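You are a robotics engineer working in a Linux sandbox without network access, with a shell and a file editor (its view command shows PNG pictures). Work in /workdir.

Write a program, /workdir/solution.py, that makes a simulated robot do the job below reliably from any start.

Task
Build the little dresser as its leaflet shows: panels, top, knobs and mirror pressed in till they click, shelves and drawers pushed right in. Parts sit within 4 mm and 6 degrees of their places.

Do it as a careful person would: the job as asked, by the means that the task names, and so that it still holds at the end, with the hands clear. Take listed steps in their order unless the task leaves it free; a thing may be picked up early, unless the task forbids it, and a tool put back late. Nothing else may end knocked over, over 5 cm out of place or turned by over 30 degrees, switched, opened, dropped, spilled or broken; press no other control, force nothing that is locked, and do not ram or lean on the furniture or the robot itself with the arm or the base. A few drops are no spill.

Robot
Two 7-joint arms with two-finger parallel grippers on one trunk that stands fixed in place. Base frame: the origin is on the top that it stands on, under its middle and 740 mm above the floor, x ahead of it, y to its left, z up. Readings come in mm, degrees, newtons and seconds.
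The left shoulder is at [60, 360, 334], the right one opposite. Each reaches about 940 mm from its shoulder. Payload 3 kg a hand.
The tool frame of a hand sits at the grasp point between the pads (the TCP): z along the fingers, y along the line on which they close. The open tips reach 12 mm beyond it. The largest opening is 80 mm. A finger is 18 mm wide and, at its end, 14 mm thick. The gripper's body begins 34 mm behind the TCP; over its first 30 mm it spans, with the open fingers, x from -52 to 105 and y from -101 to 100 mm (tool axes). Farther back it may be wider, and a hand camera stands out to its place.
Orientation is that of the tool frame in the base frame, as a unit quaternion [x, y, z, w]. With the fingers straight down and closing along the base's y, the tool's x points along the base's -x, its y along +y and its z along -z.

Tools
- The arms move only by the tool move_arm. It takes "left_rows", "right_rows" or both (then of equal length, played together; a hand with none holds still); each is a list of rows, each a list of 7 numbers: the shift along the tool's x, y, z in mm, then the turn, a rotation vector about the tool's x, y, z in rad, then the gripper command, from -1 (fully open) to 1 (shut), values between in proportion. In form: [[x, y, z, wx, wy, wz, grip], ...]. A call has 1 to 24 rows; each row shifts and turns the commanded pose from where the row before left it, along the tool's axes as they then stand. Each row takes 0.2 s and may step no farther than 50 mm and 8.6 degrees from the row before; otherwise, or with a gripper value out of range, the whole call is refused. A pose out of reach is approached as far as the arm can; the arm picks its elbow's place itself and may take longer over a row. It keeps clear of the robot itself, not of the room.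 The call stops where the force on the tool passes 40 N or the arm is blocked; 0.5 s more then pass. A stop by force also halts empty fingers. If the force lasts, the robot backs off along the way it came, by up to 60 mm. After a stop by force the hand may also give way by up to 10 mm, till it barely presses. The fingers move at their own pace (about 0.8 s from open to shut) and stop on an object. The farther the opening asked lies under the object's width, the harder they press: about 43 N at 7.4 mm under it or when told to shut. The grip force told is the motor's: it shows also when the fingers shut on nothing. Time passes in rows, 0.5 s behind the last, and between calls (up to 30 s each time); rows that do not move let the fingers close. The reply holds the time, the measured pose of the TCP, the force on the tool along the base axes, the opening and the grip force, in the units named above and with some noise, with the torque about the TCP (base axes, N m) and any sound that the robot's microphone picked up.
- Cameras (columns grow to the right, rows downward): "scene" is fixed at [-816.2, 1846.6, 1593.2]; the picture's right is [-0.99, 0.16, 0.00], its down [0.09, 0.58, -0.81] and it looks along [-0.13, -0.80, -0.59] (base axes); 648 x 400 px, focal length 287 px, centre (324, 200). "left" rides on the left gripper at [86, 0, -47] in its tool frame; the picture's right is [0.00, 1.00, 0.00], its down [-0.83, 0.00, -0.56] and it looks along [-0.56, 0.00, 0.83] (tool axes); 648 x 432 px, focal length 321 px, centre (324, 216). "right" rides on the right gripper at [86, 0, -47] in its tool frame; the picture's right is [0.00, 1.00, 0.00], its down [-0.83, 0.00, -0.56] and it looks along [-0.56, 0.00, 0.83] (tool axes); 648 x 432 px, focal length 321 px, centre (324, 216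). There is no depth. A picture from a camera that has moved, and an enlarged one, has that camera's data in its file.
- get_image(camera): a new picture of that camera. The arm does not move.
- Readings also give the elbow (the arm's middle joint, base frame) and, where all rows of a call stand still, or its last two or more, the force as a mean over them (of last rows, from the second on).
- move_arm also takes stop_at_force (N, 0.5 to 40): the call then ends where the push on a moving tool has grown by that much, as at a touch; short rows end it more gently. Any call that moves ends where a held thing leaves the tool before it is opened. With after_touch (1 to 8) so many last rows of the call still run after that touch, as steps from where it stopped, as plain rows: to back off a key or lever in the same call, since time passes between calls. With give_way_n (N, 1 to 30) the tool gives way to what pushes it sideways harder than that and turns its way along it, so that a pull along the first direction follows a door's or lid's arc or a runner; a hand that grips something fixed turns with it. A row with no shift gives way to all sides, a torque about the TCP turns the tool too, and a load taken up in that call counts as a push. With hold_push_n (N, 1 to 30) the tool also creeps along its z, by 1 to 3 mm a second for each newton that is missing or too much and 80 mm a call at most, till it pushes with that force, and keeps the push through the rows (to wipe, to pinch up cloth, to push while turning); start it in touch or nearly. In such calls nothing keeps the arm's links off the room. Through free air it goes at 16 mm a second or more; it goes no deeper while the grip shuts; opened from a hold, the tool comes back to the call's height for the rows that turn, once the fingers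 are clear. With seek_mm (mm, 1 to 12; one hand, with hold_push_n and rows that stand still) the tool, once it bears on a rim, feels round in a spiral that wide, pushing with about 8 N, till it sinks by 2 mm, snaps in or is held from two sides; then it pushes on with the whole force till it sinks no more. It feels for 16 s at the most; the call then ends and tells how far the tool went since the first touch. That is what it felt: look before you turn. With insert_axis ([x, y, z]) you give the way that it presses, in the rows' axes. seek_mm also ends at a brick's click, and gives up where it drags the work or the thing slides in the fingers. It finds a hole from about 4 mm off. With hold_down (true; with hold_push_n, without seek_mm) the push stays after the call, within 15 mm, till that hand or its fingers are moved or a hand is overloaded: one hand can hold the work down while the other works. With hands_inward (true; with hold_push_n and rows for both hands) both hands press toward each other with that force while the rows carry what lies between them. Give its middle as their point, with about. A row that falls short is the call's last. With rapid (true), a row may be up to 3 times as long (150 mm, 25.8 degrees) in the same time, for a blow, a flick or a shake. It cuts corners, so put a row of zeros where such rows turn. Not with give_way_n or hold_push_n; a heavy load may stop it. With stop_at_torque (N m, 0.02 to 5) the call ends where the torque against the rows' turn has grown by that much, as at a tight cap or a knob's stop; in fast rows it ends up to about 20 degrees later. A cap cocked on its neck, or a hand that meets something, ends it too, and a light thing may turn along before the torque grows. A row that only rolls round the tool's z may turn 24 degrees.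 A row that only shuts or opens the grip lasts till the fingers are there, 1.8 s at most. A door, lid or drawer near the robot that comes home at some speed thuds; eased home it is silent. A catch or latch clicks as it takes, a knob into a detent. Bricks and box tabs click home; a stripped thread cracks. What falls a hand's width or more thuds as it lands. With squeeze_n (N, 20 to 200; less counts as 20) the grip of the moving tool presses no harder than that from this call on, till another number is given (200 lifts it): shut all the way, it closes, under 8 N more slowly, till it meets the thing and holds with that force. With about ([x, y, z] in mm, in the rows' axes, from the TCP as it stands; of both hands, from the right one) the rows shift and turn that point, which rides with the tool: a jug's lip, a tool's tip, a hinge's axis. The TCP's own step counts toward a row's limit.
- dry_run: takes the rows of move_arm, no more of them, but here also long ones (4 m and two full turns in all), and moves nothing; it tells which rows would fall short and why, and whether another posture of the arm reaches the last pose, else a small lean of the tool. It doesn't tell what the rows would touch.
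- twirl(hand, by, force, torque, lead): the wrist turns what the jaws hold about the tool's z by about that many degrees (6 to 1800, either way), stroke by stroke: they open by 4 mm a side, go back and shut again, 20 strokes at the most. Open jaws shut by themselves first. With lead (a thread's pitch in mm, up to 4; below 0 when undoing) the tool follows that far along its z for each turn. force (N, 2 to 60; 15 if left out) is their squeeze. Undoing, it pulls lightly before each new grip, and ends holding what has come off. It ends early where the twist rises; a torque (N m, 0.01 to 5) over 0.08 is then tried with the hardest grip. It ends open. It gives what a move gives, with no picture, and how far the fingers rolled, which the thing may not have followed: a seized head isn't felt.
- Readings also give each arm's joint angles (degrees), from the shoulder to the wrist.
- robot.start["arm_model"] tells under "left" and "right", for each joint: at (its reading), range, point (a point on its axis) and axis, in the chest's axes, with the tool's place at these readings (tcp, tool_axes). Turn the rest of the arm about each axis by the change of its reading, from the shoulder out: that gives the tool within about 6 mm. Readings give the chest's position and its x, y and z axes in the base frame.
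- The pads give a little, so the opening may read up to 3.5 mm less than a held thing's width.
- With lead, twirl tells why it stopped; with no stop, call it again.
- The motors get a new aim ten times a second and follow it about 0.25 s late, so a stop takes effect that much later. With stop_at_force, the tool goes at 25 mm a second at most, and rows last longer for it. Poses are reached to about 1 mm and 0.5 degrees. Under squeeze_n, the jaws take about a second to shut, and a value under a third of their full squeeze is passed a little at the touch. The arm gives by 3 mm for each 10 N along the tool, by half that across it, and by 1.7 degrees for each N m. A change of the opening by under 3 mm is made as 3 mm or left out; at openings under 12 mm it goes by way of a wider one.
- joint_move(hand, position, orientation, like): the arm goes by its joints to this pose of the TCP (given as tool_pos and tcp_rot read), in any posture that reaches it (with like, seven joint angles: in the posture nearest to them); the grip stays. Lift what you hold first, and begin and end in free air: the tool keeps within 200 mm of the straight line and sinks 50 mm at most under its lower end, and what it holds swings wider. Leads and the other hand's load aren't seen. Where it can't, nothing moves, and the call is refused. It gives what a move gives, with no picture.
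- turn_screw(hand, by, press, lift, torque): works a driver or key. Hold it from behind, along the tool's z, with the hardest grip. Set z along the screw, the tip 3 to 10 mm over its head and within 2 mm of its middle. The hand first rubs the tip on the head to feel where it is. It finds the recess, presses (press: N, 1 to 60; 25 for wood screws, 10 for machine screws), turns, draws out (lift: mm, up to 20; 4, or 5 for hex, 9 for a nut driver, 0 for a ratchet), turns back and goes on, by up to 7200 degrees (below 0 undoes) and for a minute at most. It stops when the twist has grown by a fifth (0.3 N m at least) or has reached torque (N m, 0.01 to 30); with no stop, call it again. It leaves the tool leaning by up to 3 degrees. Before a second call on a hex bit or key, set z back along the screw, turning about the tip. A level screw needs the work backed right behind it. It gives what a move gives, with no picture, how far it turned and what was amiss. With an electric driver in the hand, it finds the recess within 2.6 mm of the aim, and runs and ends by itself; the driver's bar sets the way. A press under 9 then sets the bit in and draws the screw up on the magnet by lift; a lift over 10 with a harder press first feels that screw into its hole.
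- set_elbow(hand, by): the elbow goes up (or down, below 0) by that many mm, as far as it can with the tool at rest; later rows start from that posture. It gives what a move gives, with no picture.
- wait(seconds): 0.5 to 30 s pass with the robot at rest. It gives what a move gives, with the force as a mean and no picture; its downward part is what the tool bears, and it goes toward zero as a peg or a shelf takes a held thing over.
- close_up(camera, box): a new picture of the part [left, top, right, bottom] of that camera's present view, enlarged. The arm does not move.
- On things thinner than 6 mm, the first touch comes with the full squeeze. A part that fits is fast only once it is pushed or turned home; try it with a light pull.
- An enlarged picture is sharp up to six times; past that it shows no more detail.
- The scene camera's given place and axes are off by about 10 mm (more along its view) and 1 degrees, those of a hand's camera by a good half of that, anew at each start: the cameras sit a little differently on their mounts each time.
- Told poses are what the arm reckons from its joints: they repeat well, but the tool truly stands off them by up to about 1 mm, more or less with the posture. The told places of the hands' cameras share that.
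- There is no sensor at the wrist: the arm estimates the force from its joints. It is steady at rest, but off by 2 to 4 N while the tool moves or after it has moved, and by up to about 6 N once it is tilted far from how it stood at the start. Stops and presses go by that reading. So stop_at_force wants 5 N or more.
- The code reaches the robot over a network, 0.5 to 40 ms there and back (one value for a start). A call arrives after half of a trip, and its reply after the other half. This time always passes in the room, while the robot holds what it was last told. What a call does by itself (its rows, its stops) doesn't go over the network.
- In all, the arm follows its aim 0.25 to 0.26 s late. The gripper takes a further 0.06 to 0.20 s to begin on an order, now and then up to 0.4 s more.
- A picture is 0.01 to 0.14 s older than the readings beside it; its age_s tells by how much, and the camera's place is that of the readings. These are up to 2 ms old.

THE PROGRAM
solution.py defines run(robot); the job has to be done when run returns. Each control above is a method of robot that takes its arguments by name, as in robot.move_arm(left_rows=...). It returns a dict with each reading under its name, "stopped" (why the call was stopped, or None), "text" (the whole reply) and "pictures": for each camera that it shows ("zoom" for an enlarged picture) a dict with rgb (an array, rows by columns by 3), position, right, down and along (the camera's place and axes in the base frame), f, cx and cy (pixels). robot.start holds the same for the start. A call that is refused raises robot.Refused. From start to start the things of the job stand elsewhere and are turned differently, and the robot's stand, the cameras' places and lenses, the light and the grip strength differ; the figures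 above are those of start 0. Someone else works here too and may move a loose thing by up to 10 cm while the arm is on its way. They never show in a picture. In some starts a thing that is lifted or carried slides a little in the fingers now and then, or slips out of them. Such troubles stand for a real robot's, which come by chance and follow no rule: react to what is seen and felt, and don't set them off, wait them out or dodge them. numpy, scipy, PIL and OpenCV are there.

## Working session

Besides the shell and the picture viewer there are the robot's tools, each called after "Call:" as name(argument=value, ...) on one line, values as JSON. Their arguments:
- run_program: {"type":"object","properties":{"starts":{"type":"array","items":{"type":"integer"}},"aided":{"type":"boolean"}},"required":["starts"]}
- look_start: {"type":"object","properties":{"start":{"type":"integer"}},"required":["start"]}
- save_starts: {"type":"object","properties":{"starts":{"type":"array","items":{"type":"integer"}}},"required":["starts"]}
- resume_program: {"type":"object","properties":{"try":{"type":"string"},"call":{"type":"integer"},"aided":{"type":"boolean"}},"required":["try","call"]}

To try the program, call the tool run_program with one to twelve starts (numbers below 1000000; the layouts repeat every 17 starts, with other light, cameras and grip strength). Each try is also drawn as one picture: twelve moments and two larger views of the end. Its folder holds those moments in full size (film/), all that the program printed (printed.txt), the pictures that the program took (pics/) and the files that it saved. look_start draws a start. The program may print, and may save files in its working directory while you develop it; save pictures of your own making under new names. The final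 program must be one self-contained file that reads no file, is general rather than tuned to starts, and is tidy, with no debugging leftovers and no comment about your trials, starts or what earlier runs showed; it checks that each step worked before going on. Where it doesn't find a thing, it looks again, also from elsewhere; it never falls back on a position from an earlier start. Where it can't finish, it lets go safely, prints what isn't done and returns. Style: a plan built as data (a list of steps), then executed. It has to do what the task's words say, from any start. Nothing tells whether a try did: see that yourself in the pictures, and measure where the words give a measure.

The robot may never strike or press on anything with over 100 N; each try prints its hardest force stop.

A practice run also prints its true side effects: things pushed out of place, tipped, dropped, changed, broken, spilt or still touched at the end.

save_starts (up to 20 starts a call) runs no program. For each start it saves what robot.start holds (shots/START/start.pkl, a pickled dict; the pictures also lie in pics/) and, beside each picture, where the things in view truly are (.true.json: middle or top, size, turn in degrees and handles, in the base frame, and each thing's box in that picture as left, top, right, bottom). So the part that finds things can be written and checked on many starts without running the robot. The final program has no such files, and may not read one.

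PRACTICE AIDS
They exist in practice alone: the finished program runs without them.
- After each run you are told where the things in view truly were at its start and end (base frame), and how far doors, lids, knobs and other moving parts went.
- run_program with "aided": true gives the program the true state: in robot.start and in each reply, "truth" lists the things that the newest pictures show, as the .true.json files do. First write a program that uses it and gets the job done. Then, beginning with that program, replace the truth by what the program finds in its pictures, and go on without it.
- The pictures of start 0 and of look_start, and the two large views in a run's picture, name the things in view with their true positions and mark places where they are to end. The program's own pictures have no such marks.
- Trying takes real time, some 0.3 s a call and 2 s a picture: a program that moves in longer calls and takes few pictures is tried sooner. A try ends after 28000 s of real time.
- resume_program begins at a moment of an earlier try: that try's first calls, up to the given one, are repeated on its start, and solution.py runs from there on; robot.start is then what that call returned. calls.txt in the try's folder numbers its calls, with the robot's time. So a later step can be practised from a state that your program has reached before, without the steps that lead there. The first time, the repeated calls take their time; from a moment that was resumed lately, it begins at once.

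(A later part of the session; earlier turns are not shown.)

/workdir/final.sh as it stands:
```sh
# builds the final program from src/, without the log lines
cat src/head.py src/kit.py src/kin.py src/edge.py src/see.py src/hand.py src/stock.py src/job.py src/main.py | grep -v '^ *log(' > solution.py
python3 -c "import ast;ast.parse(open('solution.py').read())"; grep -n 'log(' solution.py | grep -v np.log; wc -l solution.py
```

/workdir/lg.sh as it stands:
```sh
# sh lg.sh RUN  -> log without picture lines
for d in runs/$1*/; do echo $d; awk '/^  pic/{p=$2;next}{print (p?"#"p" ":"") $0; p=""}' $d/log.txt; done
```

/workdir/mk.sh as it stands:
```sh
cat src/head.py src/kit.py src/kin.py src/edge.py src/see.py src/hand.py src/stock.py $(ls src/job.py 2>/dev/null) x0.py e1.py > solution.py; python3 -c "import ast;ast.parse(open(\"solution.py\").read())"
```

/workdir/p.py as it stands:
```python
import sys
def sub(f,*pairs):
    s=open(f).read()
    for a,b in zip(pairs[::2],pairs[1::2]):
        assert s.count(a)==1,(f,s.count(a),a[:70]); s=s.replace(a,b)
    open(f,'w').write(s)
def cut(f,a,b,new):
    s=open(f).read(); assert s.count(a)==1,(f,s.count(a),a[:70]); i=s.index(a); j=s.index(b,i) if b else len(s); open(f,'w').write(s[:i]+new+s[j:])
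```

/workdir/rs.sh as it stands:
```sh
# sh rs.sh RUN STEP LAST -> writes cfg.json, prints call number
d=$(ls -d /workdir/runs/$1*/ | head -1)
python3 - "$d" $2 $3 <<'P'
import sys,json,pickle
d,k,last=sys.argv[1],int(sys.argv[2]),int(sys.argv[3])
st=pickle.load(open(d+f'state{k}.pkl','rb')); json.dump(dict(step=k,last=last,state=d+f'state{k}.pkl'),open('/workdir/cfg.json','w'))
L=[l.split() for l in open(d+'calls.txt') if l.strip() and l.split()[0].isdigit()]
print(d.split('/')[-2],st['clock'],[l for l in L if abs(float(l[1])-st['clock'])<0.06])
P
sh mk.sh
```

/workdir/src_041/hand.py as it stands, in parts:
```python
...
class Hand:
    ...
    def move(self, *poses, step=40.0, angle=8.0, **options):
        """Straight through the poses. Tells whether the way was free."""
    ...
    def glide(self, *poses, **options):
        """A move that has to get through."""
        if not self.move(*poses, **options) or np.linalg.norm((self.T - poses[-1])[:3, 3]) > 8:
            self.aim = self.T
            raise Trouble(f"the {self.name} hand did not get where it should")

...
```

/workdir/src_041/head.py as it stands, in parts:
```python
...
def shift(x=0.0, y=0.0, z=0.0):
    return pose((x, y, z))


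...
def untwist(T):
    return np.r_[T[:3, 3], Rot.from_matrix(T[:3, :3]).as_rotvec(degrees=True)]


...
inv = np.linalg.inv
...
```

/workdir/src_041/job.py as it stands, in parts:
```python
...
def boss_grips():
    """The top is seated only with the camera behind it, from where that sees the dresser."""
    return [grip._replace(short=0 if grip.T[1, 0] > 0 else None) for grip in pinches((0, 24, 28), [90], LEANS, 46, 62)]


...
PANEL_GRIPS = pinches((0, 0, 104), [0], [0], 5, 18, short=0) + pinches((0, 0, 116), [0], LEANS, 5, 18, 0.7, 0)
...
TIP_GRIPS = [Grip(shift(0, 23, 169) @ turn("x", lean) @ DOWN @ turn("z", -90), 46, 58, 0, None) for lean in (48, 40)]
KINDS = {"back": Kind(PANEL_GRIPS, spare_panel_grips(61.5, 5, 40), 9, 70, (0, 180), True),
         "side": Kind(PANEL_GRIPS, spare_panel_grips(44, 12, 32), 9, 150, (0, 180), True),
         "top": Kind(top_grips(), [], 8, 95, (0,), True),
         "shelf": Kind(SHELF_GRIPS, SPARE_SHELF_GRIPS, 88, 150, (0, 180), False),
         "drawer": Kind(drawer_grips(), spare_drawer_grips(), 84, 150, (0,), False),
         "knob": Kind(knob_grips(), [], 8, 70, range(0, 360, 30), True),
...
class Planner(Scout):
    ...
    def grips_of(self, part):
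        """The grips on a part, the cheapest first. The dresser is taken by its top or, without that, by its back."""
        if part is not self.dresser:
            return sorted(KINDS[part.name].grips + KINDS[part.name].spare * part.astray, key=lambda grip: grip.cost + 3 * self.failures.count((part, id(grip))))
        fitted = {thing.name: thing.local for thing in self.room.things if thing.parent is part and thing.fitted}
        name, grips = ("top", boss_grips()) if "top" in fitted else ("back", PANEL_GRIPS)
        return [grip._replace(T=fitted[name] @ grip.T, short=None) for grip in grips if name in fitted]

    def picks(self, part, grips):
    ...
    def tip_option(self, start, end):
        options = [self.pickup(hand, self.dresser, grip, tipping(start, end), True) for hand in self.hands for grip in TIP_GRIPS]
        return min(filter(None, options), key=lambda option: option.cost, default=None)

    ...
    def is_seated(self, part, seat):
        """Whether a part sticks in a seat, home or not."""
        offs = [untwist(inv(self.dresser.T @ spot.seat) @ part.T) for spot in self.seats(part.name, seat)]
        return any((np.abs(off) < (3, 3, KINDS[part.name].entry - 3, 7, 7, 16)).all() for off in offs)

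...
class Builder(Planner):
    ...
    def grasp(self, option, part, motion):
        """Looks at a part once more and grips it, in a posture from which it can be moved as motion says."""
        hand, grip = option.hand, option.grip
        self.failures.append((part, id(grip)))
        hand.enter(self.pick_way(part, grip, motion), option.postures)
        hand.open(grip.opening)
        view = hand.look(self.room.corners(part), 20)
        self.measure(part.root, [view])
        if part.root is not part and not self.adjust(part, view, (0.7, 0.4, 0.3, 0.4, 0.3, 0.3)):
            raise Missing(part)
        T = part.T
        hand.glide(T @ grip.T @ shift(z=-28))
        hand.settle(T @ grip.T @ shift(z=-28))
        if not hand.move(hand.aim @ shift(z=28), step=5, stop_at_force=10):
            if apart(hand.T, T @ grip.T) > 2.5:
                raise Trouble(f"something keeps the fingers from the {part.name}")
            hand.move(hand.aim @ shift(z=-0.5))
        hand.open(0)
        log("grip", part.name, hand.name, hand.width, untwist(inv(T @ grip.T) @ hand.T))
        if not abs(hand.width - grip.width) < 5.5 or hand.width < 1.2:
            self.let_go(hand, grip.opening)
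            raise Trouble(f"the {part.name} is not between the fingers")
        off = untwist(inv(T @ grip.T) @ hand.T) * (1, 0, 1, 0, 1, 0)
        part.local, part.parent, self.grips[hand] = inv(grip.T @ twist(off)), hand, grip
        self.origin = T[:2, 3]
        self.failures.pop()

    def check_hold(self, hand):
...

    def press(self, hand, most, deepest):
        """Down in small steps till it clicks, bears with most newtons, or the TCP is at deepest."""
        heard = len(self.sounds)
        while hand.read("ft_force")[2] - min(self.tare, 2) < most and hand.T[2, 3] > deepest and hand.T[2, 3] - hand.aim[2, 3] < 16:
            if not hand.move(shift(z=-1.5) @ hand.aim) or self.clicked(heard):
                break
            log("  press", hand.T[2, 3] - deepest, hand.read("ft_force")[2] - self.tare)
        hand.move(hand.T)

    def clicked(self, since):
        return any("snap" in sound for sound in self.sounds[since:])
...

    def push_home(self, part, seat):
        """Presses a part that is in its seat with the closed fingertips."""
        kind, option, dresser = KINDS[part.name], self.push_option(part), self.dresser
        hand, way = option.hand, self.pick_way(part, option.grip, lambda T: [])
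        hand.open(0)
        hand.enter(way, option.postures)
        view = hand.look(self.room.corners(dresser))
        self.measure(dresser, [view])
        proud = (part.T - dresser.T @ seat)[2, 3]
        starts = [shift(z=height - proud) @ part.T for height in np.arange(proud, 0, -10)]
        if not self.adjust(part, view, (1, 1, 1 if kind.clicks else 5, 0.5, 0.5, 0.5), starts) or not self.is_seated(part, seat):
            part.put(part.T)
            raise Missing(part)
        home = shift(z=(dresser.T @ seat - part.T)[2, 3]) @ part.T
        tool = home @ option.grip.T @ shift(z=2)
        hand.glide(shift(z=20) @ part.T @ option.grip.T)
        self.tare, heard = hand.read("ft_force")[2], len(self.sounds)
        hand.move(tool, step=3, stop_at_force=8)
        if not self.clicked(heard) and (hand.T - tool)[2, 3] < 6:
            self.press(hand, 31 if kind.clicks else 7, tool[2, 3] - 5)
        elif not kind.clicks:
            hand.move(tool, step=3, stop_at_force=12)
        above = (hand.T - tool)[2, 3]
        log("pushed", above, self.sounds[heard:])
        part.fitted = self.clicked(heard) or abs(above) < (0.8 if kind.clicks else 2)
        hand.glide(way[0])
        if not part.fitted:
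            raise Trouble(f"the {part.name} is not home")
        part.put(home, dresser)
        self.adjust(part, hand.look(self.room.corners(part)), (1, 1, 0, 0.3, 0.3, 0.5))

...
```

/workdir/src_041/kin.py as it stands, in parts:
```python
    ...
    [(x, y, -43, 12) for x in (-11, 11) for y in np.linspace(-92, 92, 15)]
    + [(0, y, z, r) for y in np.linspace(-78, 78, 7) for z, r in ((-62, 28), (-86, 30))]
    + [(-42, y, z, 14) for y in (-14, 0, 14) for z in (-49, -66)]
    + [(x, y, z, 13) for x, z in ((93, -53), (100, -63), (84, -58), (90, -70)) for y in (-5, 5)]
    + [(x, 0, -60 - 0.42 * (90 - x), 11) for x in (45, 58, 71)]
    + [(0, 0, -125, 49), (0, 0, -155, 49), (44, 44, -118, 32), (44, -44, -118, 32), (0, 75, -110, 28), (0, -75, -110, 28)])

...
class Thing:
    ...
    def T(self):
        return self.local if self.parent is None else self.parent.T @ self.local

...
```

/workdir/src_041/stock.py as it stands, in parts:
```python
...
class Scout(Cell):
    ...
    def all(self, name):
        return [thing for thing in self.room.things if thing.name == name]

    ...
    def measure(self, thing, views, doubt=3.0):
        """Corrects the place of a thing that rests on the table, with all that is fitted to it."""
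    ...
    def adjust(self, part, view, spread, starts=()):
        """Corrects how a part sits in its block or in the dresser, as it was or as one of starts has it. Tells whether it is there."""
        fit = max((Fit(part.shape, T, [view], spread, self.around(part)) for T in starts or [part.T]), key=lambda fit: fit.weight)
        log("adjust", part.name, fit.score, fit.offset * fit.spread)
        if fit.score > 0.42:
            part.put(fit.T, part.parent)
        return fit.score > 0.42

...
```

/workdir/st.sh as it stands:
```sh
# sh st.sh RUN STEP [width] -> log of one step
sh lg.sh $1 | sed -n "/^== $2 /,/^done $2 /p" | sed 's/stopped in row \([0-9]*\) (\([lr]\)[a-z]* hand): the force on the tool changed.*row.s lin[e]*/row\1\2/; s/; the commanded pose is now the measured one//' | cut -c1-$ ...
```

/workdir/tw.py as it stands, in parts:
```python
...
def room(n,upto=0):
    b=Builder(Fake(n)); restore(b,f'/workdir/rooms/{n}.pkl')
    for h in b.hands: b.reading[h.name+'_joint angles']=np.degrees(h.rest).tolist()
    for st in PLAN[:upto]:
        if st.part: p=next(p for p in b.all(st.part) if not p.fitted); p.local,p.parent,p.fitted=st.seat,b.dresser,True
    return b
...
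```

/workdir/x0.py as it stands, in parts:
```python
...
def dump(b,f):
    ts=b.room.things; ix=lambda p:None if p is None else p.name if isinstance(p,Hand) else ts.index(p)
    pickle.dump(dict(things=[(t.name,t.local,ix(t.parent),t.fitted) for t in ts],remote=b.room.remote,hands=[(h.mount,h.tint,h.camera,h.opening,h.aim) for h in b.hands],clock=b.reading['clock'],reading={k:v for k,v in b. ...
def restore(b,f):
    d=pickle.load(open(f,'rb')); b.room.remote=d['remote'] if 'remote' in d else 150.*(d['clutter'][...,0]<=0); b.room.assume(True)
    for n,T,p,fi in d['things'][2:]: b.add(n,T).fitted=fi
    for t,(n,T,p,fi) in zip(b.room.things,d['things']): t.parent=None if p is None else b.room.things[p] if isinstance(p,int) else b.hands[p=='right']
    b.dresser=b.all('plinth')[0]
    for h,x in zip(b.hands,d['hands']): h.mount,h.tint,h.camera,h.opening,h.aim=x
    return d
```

View /workdir/runs/041_start33/film/08_897s.png

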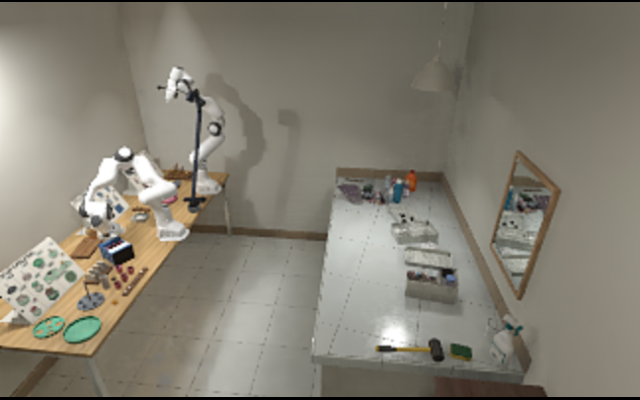

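```bash
cd /workdir && sh st.sh 041_start32 10 230 | head -24;  sh st.sh 041_start32 11 230 | head -24; sh st.sh 041_start33 6 230 | head -24; sh st.sh 041_start37 11 200 | head -14;  sh st.sh 041_start37 14 200 | head -24; grep -h "^adjust drawer" runs/041_start35/log.txt
```

```text
== 10 push drawer 2 in
carry drawer right 6.91 [-50.0 28.0 -34.0 100.8 100.8 -41.8] [302.1 -95.2 88.9 -0.0 -0.0 -105.0]
#66 measure drawer 0.79 [-0.2 -0.1 0.0 0.0 0.0 0.0]
grip drawer right 2.50 [0.2 -0.0 0.1 0.5 -0.3 -0.1]
#67 in hand drawer 0.80 [-1.2 0.2 0.0 0.1 0.1 0.0]
set down [0.2 1.4 0.2 -0.2 -0.1 0.3]
#68 measure drawer 0.72 [-0.4 0.1 -0.3 0.0 0.1 0.2]
carry drawer left 7.61 [0.0 18.5 5.0 0.0 180.0 0.0] False
#69 measure drawer 0.82 [0.7 0.1 0.2 -0.0 0.0 0.2]
grip drawer left 36.50 [-0.1 -0.6 0.9 0.0 -0.1 0.2]
  STOP 672.50 stopped in row 2 (left hand): the held thing left the tool None [58.1 11.6 2.3 131.3 -0.5 37.1 -44.1] [321.5 -100.7 163.4 142.6 109.8 -0.2] [0.3 -0.3 0.7]
TROUBLE the left hand did not get where it should
LOST drawer 12.60 ['heard: snap', 'heard: snap']
TROUBLE the drawer is not where it was
#73 again drawer [328.2 -144.5 0.0] 4 0.75 146.62 [310.6 -130.3 89.0 0.4 -0.2 -105.2]
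carry drawer left 7.40 [0.0 18.5 5.0 0.0 180.0 0.0] False
#74 measure drawer 0.81 [0.2 0.3 0.3 -0.0 0.0 -0.1]
grip drawer left 36.50 [0.3 0.0 0.4 0.1 0.4 0.2]
#75 measure plinth 0.77 [-0.3 -0.1 0.1 0.1 0.0 0.1]
#76 in hand drawer 0.82 [-0.0 0.2 0.1 -0.2 -0.1 -0.1]
#77 in hand drawer 0.80 [0.0 0.1 -0.0 -0.0 0.1 -0.1]
measure plinth 0.73 [-0.1 0.0 0.3 0.0 0.0 -0.0]
entered 77.67 [0.0 0.2 0.5]
in 10.77 []
== 11 push drawer 3 in
carry drawer left 11.14 [50.0 27.0 -44.4 80.2 -80.2 61.5] [400.0 -1.5 88.9 0.0 0.0 180.0]
#80 measure drawer 0.83 [0.5 -0.3 -0.0 -0.0 0.0 0.0]
grip drawer left 2.50 [-0.1 0.2 0.1 -0.0 -0.3 -0.4]
#81 in hand drawer 0.86 [-0.1 0.1 -0.1 0.1 -0.0 -0.0]
set down [0.1 0.1 0.7 -0.3 0.0 0.2]
#82 measure drawer 0.82 [0.0 0.0 0.3 0.1 -0.0 0.2]
carry drawer right 4.76 [0.0 18.5 5.0 0.0 180.0 0.0] False
#83 measure drawer 0.79 [0.4 0.5 0.2 -0.0 0.0 -0.1]
grip drawer right 36.50 [0.1 -0.3 0.4 0.2 0.2 0.1]
  STOP 847.90 stopped in row 2 (right hand): the held thing left the tool None [38.8 4.7 6.2 141.0 -0.9 34.0 -134.4] [400.4 -19.6 164.6 -179.8 -0.0 -0.4] [1.4 0.0 -0.4]
TROUBLE the right hand did not get where it should
LOST drawer 0.00 ['heard: snap', 'heard: snap']
TROUBLE the drawer is not where it was
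#87 again drawer [366.6 -18.4 0.0] 4 0.71 116.64 [378.9 -2.8 89.1 0.2 0.1 178.0]
carry drawer right 5.07 [0.0 18.5 5.0 0.0 180.0 0.0] False
#88 measure drawer 0.76 [-0.1 -0.1 0.2 0.0 0.0 -0.0]
grip drawer right 36.50 [-0.2 -0.2 0.6 0.1 -0.1 -0.1]
#89 measure plinth 0.68 [-0.3 -0.1 -0.1 -0.0 0.0 0.1]
#90 in hand drawer 0.79 [0.0 0.0 0.2 -0.2 -0.1 0.0]
#91 in hand drawer 0.79 [0.0 0.0 -0.0 -0.0 0.1 0.0]
measure plinth 0.64 [-0.1 0.0 0.0 -0.0 0.0 -0.0]
entered 77.55 [0.5 -0.2 -0.3]
in 10.45 []
== 6 lay it on its back
#50 measure plinth 0.76 [0.1 0.2 0.2 -0.0 -0.0 0.1]
grip plinth left 45.80 [0.5 0.5 -0.3 -0.1 -0.3 0.0]
  STOP 442.50 stopped in row 13 (left hand): the held thing left the tool 22 [60.5 35.6 -106.5 157.6 68.8 56.7 -130.7] [317.8 623.1 163.4 42.0 157.3 -6.6] [-1.1 -3.5 -1.3]
TROUBLE the left hand did not get where it should
LOST plinth 4.90 ['heard: snap', 'heard: snap']
TROUBLE the plinth is not where it was
#54 again plinth [195.5 689.1 0.0] 4 0.68 394.85 [221.9 680.0 0.2 -0.6 -0.0 -120.9]
#55 measure plinth 0.76 [1.0 -0.3 0.3 -0.0 -0.0 0.1]
grip plinth left 45.80 [-0.0 0.4 0.0 0.2 0.1 0.5]
tipped [-0.9 -2.2 -2.0]
#56 measure plinth 0.79 [-1.2 0.5 -0.0 0.1 0.0 0.3]
done 6 True clock 536.10 cpu 30.66
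== 11 push drawer 3 in
carry drawer right 11.35 [50.0 27.0 -26.4 80.2 -80.2 61.5] [242.1 -95.2 88.9 -0.0 -0.0 -105.0]
#79 measure drawer 0.07 [-0.9 -1.5 0.1 0.0 0.0 1.5]
measure drawer 0.07 [24.7 -0.7 0.0 -0.0 -0.0 9.2]
TROUBLE the drawer is not where it was
#83 again drawer [124.6 -27.8 0.0] 4 0.72 217.08 [130.2 13.1 0.1 0.1 126.7 127.2]
carry drawer left 7.52 [-50.0 27.0 -44.4 58.1 -58.1 75.7] [288.5 -77.1 0.0 15.7 -119.3 -119.3]
#84 measure drawer 0.79 [-1.0 -0.7 0.3 -0.0 0.0 -0.1]
grip drawer left 2.50 [0.2 -0.5 -0.2 0.0 -0.0 0.2]
#85 in hand drawer 0.82 [0.4 0.1 -0.4 -0.0 -0.2 -0.0]
set down [-0.2 0.4 0.0 0.0 -0.1 -0.1]
#86 measure drawer 0.75 [-0.0 -0.1 -0.2 0.0 -0.0 0.0]
carry drawer left 8.27 [50.0 28.0 -32.0 96.2 96.2 -46.9] [295.2 -82.1 88.9 -0.0 -0.0 -165.0]
#87 measure drawer 0.82 [-0.2 0.0 0.5 0.0 -0.0 -0.0]
== 14 press knob 3 in
carry knob left 10.40 [0.0 6.5 4.0 75.7 -58.1 58.1] [380.0 -76.0 8.0 90.0 0.0 0.0]
#108 measure knob 0.83 [0.7 1.1 0.1 0.0 -0.0 0.2]
grip knob left 14.70 [0.5 -0.2 -0.0 -0.4 0.1 0.2]
set down [0.9 -0.2 -0.3 0.1 -0.2 -0.0]
#109 knob now 0.43 [-1.1 -0.0 5.7 0.0 -165.8 -0.0]
TROUBLE the knob is not where it was
#113 again knob [378.6 -76.2 0.0] 4 0.71 91.43 [376.2 -68.8 7.9 90.8 2.0 24.3]
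carry knob left 6.41 [0.0 8.2 14.3 100.8 100.8 -41.8] False
#114 measure knob 0.81 [0.8 1.0 0.1 -0.0 -0.0 0.3]
grip knob left 14.50 [0.2 -0.3 0.5 -0.2 -0.0 -0.5]
#115 measure plinth 0.72 [1.0 0.7 -0.1 0.0 -0.1 0.2]
#116 in hand knob 0.71 [-0.0 0.1 -0.0 -0.0 -0.0 0.0]
#117 in hand knob 0.78 [-0.0 -0.1 -0.1 -0.1 0.2 0.1]
measure plinth 0.71 [-0.2 -1.0 0.4 -0.0 -0.1 0.1]
entered 2.43 [1.3 -0.2 1.0]
in 1.63 []
#118 measure plinth 0.72 [-1.3 -0.7 -0.0 -0.1 0.0 -0.3]
adjust knob 0.87 [-0.3 0.3 -0.4 -0.0 -0.0 0.0]
  press 6.64 6.90
pushed 0.94 ['heard: snap']
#119 adjust knob 0.80 [0.3 0.5 0.0 0.0 -0.1 0.0]
done 14 True clock 1139.70 cpu 11.15
adjust drawer 0.84 [0.6 0.2 -10.5 -0.1 0.0 0.2]
adjust drawer 0.88 [-0.2 -0.2 0.0 0.0 0.0 0.1]
adjust drawer 0.91 [0.1 -0.2 -0.7 0.0 -0.1 -0.2]
adjust drawer 0.93 [-0.2 -0.5 0.0 0.0 0.0 -0.0]
adjust drawer 0.88 [0.3 -0.4 -1.5 0.2 -0.1 0.1]
adjust drawer 0.82 [-0.1 -0.2 0.0 -0.1 0.0 -0.0]
```

```bash
cd /workdir && grep -H "^LOST" runs/03[4-8]*/log.txt runs/041*/log.txt | cut -c6-60 | uniq; grep -h "held thing left" runs/03[4-8]*/log.txt runs/041*/log.txt | cut -c1-60 | wc -l; grep -h "^in hand" runs/038*/log.txt runs/041*/log.txt | python3 -c "
import sys,re
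for l in sys.stdin:
    v=[float(x) for x in re.findall(r'-?\d+\.\d+',l)]
    if max(map(abs,v[1:]))>3: print(l.strip())" | head -40
```

```text
037_start8/log.txt:LOST side 0.00 ['heard: snap']
038_start19/log.txt:LOST top 7.40 ['heard: snap', 'hear
038_start24/log.txt:LOST drawer 0.00 ['heard: snap', 'h
038_start26/log.txt:LOST top 0.00 ['heard: snap', 'hear
038_start27/log.txt:LOST plinth 17.90 ['heard: snap', '
041_start32/log.txt:LOST drawer 12.60 ['heard: snap', '
041_start32/log.txt:LOST drawer 0.00 ['heard: snap', 'h
041_start33/log.txt:LOST plinth 4.90 ['heard: snap', 'h
041_start33/log.txt:LOST drawer 0.00 ['heard: snap', 'h
041_start34/log.txt:LOST drawer 0.00 ['heard: snap', 'h
10
in hand back 0.84 [-0.1 -0.0 -1.5 -0.1 4.3 0.1]
in hand back 0.81 [0.5 -0.2 -0.3 -0.2 3.4 0.2]
in hand back 0.86 [0.1 -0.2 0.1 0.1 4.7 0.0]
in hand knob 0.67 [-4.0 -0.0 1.8 -0.0 70.5 -0.0]
in hand drawer 0.87 [-0.3 0.3 3.9 0.5 -1.9 -0.1]
in hand drawer 0.86 [-0.6 0.1 3.2 -0.3 -3.4 -0.0]
in hand knob 0.86 [2.1 -0.1 3.5 0.0 -0.5 -0.0]
in hand back 0.85 [1.7 0.3 -3.9 0.1 -0.6 0.4]
in hand knob 0.59 [-5.7 0.7 2.8 -0.1 -0.2 0.1]
in hand knob 0.58 [-12.3 -0.2 4.7 0.1 6.4 -0.0]
in hand knob 0.63 [1.3 -0.2 3.2 0.1 -9.6 0.1]
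in hand knob 0.57 [-1.1 -0.2 2.8 0.1 -11.7 0.1]
in hand knob 0.54 [14.8 0.0 -1.6 0.0 -11.1 0.0]
in hand knob 0.58 [-17.3 -0.0 8.4 -0.0 41.1 -0.0]
in hand knob 0.60 [-1.6 0.3 6.2 -0.0 -30.3 -0.1]
in hand knob 0.63 [2.5 0.1 -4.3 -0.1 6.1 0.0]
in hand knob 0.56 [-4.4 -0.1 -1.6 -0.0 13.0 0.0]
in hand knob 0.60 [-19.7 -0.1 9.8 0.0 1.2 0.0]
in hand knob 0.65 [-0.6 -0.1 3.8 0.0 -18.8 0.0]
in hand knob 0.60 [0.8 -0.1 4.0 0.0 -5.5 0.1]
in hand shelf 0.81 [2.3 0.0 -3.1 0.0 -1.1 0.1]
in hand shelf 0.83 [1.7 0.0 -3.1 -0.0 -1.3 0.0]
in hand mirror 0.85 [-9.7 0.7 2.4 0.1 -0.7 0.4]
in hand mirror 0.84 [-0.9 -0.1 3.2 0.0 0.3 0.0]
in hand shelf 0.86 [1.9 0.0 -3.8 0.0 -0.1 0.0]
in hand top 0.82 [0.2 0.0 1.0 0.0 3.2 -0.1]
```

```bash
cd /workdir && python3 - <<'E'
from p import *
sub('src/kin.py','''    + [(0, y, z, r) for y in np.linspace(-78, 78, 7) for z, r in ((-62, 28), (-86, 30))]
''','''    + [(0, y, z, r) for y in np.linspace(-76, 76, 9) for z, r in ((-64, 31), (-86, 37))]
''','''[(0, 0, -125, 49), (0, 0, -155, 49), (44, 44, -118, 32), (44, -44, -118, 32), (0, 75, -110, 28), (0, -75, -110, 28)])''',
'''[(0, 0, -125, 58), (0, 0, -155, 55)] + [(x, sign * y, z, 35) for x, y, z in ((42, 42, -118), (-6, 40, -115), (0, 70, -110)) for sign in (-1, 1)])''')
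sub('src/job.py','''            return sorted(KINDS[part.name].grips + KINDS[part.name].spare * part.astray, key=lambda grip: grip.cost + 3 * self.failures.count((part, id(grip))))
        fitted = {thing.name: thing.local for thing in self.room.things if thing.parent is part and thing.fitted}
        name, grips = ("top", boss_grips()) if "top" in fitted else ("back", PANEL_GRIPS)
        return [grip._replace(T=fitted[name] @ grip.T, short=None) for grip in grips if name in fitted]
''','''            return self.ranked(KINDS[part.name].grips + KINDS[part.name].spare * part.astray, part)
        fitted = {thing.name: thing.local for thing in self.room.things if thing.parent is part and thing.fitted}
        name, grips = ("top", boss_grips()) if "top" in fitted else ("back", PANEL_GRIPS)
        return self.ranked([grip._replace(T=fitted[name] @ grip.T, short=None) for grip in grips if name in fitted], part)

    def ranked(self, grips, part):
        """The grips by their cost, which is raised where one like it has just failed on this part."""
        misses = lambda grip: sum(thing is part and np.abs(untwist(inv(T) @ grip.T)).max() < 14 for thing, T in self.failures)
        return sorted((grip._replace(cost=grip.cost + 4 * misses(grip)) for grip in grips), key=lambda grip: grip.cost)
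''','''        self.failures.append((part, id(grip)))
        hand.enter''','''        hand.enter''','''        T = part.T
        hand.glide(T @ grip.T @ shift(z=-28))
''','''        T = part.T
        self.failures.append((part, grip.T))
        hand.glide(T @ grip.T @ shift(z=-28), step=15, stop_at_force=15)
''','''        self.failures.pop()
''','''        self.failures.clear()
''','''for hand in self.hands for grip in TIP_GRIPS]''','''for hand in self.hands for grip in self.ranked(TIP_GRIPS, self.dresser)]''',
'''        self.measure(dresser, [view])
        proud = (part.T - dresser.T @ seat)[2, 3]
        starts = [shift(z=height - proud) @ part.T for height in np.arange(proud, 0, -10)]
        if not self.adjust(part, view, (1, 1, 1 if kind.clicks else 5, 0.5, 0.5, 0.5), starts) or not self.is_seated(part, seat):
''','''        proud = (part.T - dresser.T @ seat)[2, 3]
        if not kind.clicks:
            self.adjust(part, view, (2, 2, 5, 0.5, 0.5, 0.5), [shift(z=-sunk) @ part.T for sunk in np.arange(0, proud + 5, 10)])
        self.measure(dresser, [view])
        if not self.adjust(part, view, (1.5, 1.5, 1, 0.5, 0.5, 0.5)) or not self.is_seated(part, seat):
''','''        elif not kind.clicks:
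            hand.move(tool, step=3, stop_at_force=12)
''','''        elif not kind.clicks:
            self.ease_in(hand, tool)
''','''    def push_home(self, part, seat):''','''    def ease_in(self, hand, tool):
        """Where the front of a drawer has caught on the edge above it: draws it off that with the fingertips, and pushes on to tool."""
        for aside in (-2, -2.5, 5):
            self.press(hand, 5, tool[2, 3] - 1, relax=False)
            hand.move(shift(*aside * self.dresser.T[:3, 2]) @ hand.aim, step=1)
            if hand.move(shift(z=tool[2, 3] - hand.aim[2, 3]) @ hand.aim, step=2, stop_at_force=8):
                return

    def push_home(self, part, seat):''','''    def press(self, hand, most, deepest):''','''    def press(self, hand, most, deepest, relax=True):''','''        hand.move(hand.T)

    def clicked''','''        if relax:
            hand.move(hand.T)

    def clicked''')
E
grep -n "def push_home" -A32 src/job.py | tail -22; grep -B3 -A3 "^pushed" runs/041_start35/log.txt | cut -c1-150 | head -60
```

```text
560-        if not self.adjust(part, view, (1.5, 1.5, 1, 0.5, 0.5, 0.5)) or not self.is_seated(part, seat):
561-            part.put(part.T)
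562-            raise Missing(part)
563-        home = shift(z=(dresser.T @ seat - part.T)[2, 3]) @ part.T
564-        tool = home @ option.grip.T @ shift(z=2)
565-        hand.glide(shift(z=20) @ part.T @ option.grip.T)
566-        self.tare, heard = hand.read("ft_force")[2], len(self.sounds)
567-        hand.move(tool, step=3, stop_at_force=8)
568-        if not self.clicked(heard) and (hand.T - tool)[2, 3] < 6:
569-            self.press(hand, 31 if kind.clicks else 7, tool[2, 3] - 5)
570-        elif not kind.clicks:
571-            self.ease_in(hand, tool)
572-        above = (hand.T - tool)[2, 3]
573-        log("pushed", above, self.sounds[heard:])
574-        part.fitted = self.clicked(heard) or abs(above) < (0.8 if kind.clicks else 2)
575-        hand.glide(way[0])
576-        if not part.fitted:
577-            raise Trouble(f"the {part.name} is not home")
578-        part.put(home, dresser)
579-        self.adjust(part, hand.look(self.room.corners(part)), (1, 1, 0, 0.3, 0.3, 0.5))
580-
581-    def carry(self, option, part):
adjust drawer 0.84 [0.6 0.2 -10.5 -0.1 0.0 0.2]
  press 5.28 5.00
  press 5.28 7.60
pushed 0.38 []
  pic 63
adjust drawer 0.88 [-0.2 -0.2 0.0 0.0 0.0 0.1]
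done 9 True clock 532.10 cpu 11.04
--
adjust drawer 0.91 [0.1 -0.2 -0.7 0.0 -0.1 -0.2]
  press 5.02 2.40
  press 5.02 7.40
pushed 0.02 []
  pic 72
adjust drawer 0.93 [-0.2 -0.5 0.0 0.0 0.0 -0.0]
done 10 True clock 609.00 cpu 5.95
--
  press 4.49 2.40
  press 4.49 6.30
  press 4.49 8.90
pushed -0.51 []
  pic 84
adjust drawer 0.82 [-0.1 -0.2 0.0 -0.1 0.0 -0.0]
done 11 True clock 740.80 cpu 12.12
--
measure plinth 0.85 [-0.4 0.3 -0.2 0.0 0.0 0.0]
adjust knob 0.86 [-0.7 0.5 -0.5 0.1 -0.0 0.0]
  press 6.98 6.80
pushed 1.08 ['heard: snap']
  pic 100
adjust knob 0.71 [0.7 -0.5 0.0 -0.1 0.0 -0.0]
done 14 True clock 906.60 cpu 10.10
```

```bash
cd /workdir && python3 - <<'E'
from p import *
sub('src/job.py','''        elif not kind.clicks:
            self.ease_in(hand, tool)
''','''        if not kind.clicks and (hand.T - tool)[2, 3] > 2:
            self.ease_in(hand, tool)
''','(1, 1, 0, 0.3, 0.3, 0.5))','(1.5, 1.5, 0, 0.3, 0.3, 0.5))')
sub('x0.py',"things=[(t.name,t.local,ix(t.parent),t.fitted) for t in ts],","things=[(t.name,t.local,ix(t.parent),t.fitted) for t in ts],astray=[t.astray for t in ts],",
"    b.dresser=b.all('plinth')[0]\n","    b.dresser=b.all('plinth')[0]\n    for t,a in zip(b.room.things,d.get('astray',[])): t.astray=a\n")
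E
sh rs.sh 041_start34 12 18; sed -i 's/"step": 12/"step": 11/' cfg.json; cat cfg.json
```

```text
041_start34 1011.9 [['854', '1011.9', 's', 'move_arm']]
{"step": 11, "last": 18, "state": "/workdir/runs/041_start34/state12.pkl"}
```

Call:
resume_program(try="041_start34", call=854)

```text
start 34: the program ran to its end; ended at 1365 s after 296 calls; force stops 1, the hardest at 40 N; side effects: none; picture: runs/042_start34/film.png
truly, at the start (base frame, mm): dresser plinth middle [429.0, 23.0, 9.0], turned 161.0 degrees; slide-in shelf middle [532.0, 281.0, 49.0], turned 1.0 degrees; slide-in shelf middle [533.0, 240.0, 49.0], turned 1.0 degrees; little drawer middle [262.0, -89.0, 19.0], turned 180.0 degrees; little drawer middle [414.0, -116.0, 19.0], turned -180.0 degrees; little drawer middle [226.0, -234.0, 19.0], turned -146.0 degrees; back panel middle [531.0, 404.0, 80.0], turned 1.0 degrees; side panel middle [531.0, 363.0, 80.0], turned -89.0 degrees; side panel middle [532.0, 322.0, 80.0], turned -89.0 degrees; dresser top middle [257.0, 295.0, 14.0], turned 28.0 degrees; round mirror middle [534.0, 199.0, 57.0], turned 1.0 degrees; dresser leaflet middle [646.0, -58.0, 133.0], turned -90.0 degrees; knob block middle [425.0, -219.0, 9.0], turned -72.0 degrees; panel block middle [532.0, 302.0, 10.0], turned -89.0 degrees; white corner tray middle [469.0, -440.0, 15.0], turned -90.0 degrees; dish divider middle [265.0, 495.0, 35.0], turned -180.0 degrees
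truly, at the end (base frame, mm): dresser plinth middle [358.0, 119.0, 9.0], turned 90.0 degrees; slide-in shelf middle [360.0, 119.0, 58.0], turned 90.0 degrees; little drawer middle [365.0, 120.0, 79.0], turned 90.0 degrees; little drawer middle [365.0, 119.0, 37.0], turned 90.0 degrees; little drawer middle [365.0, 120.0, 121.0], turned 90.0 degrees; back panel middle [314.0, 119.0, 79.0], turned -90.0 degrees; side panel middle [361.0, 60.0, 79.0], turned -89.0 degrees; side panel middle [360.0, 178.0, 79.0], turned 90.0 degrees; dresser top middle [358.0, 119.0, 154.0], turned 90.0 degrees; drawer knob middle [413.0, 121.0, 79.0], turned 90.0 degrees; drawer knob middle [413.0, 121.0, 121.0], turned -90.0 degrees; round mirror middle [334.0, 119.0, 206.0], turned -90.0 degrees
```

```bash
cd /workdir && sh st.sh 042_start34 11 130; sh st.sh 042_start34 17 130; echo '{"last":99}' > cfg.json; sh mk.sh
```

```text
== 11 push drawer 3 in
#1 adjust drawer 0.86 [-0.4 -0.3 -0.1 0.1 0.0 -0.0]
measure plinth 0.82 [0.0 0.0 0.0 -0.0 -0.0 0.0]
adjust drawer 0.86 [-0.0 0.0 -0.0 0.1 -0.0 -0.0]
  STOP 1019.10 stopped in row 10 (right hand): the force on the tool changed by as much as was asked; the commanded pose now lies 
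  press 7.13 2.50
  press 7.03 7.30
pushed -0.17 []
#2 adjust drawer 0.90 [0.3 -2.5 0.0 -0.2 0.1 -0.0]
done 11 True clock 1023.70 cpu 0.73
== 17 press the mirror in
carry mirror right 4.03 [0.0 0.0 62.0 180.0 0.0 0.0] False
#25 measure panel block 0.82 [-0.5 -0.4 0.1 -0.0 0.0 -0.0]
adjust mirror 0.75 [0.0 -0.1 0.0 -0.1 0.0 -0.1]
grip mirror right 5.50 [0.1 -0.0 -0.2 0.1 0.4 -0.0]
#26 measure plinth 0.82 [-0.5 -0.2 0.1 -0.0 0.0 -0.2]
#27 measure plinth 0.81 [0.0 0.1 -0.0 0.1 0.0 0.0]
entered 5.10 [-1.0 -2.1 2.1]
  press 8.40 0.10
  press 7.20 -0.50
  press 7.00 3.80
  press 7.00 5.30
  press 6.90 10.90
  press 6.90 13.20
  press 6.80 15.30
  press 6.80 19.00
  press 6.60 21.40
in -0.50 ['heard: snap']
done 17 True clock 1359.70 cpu 2.25
```

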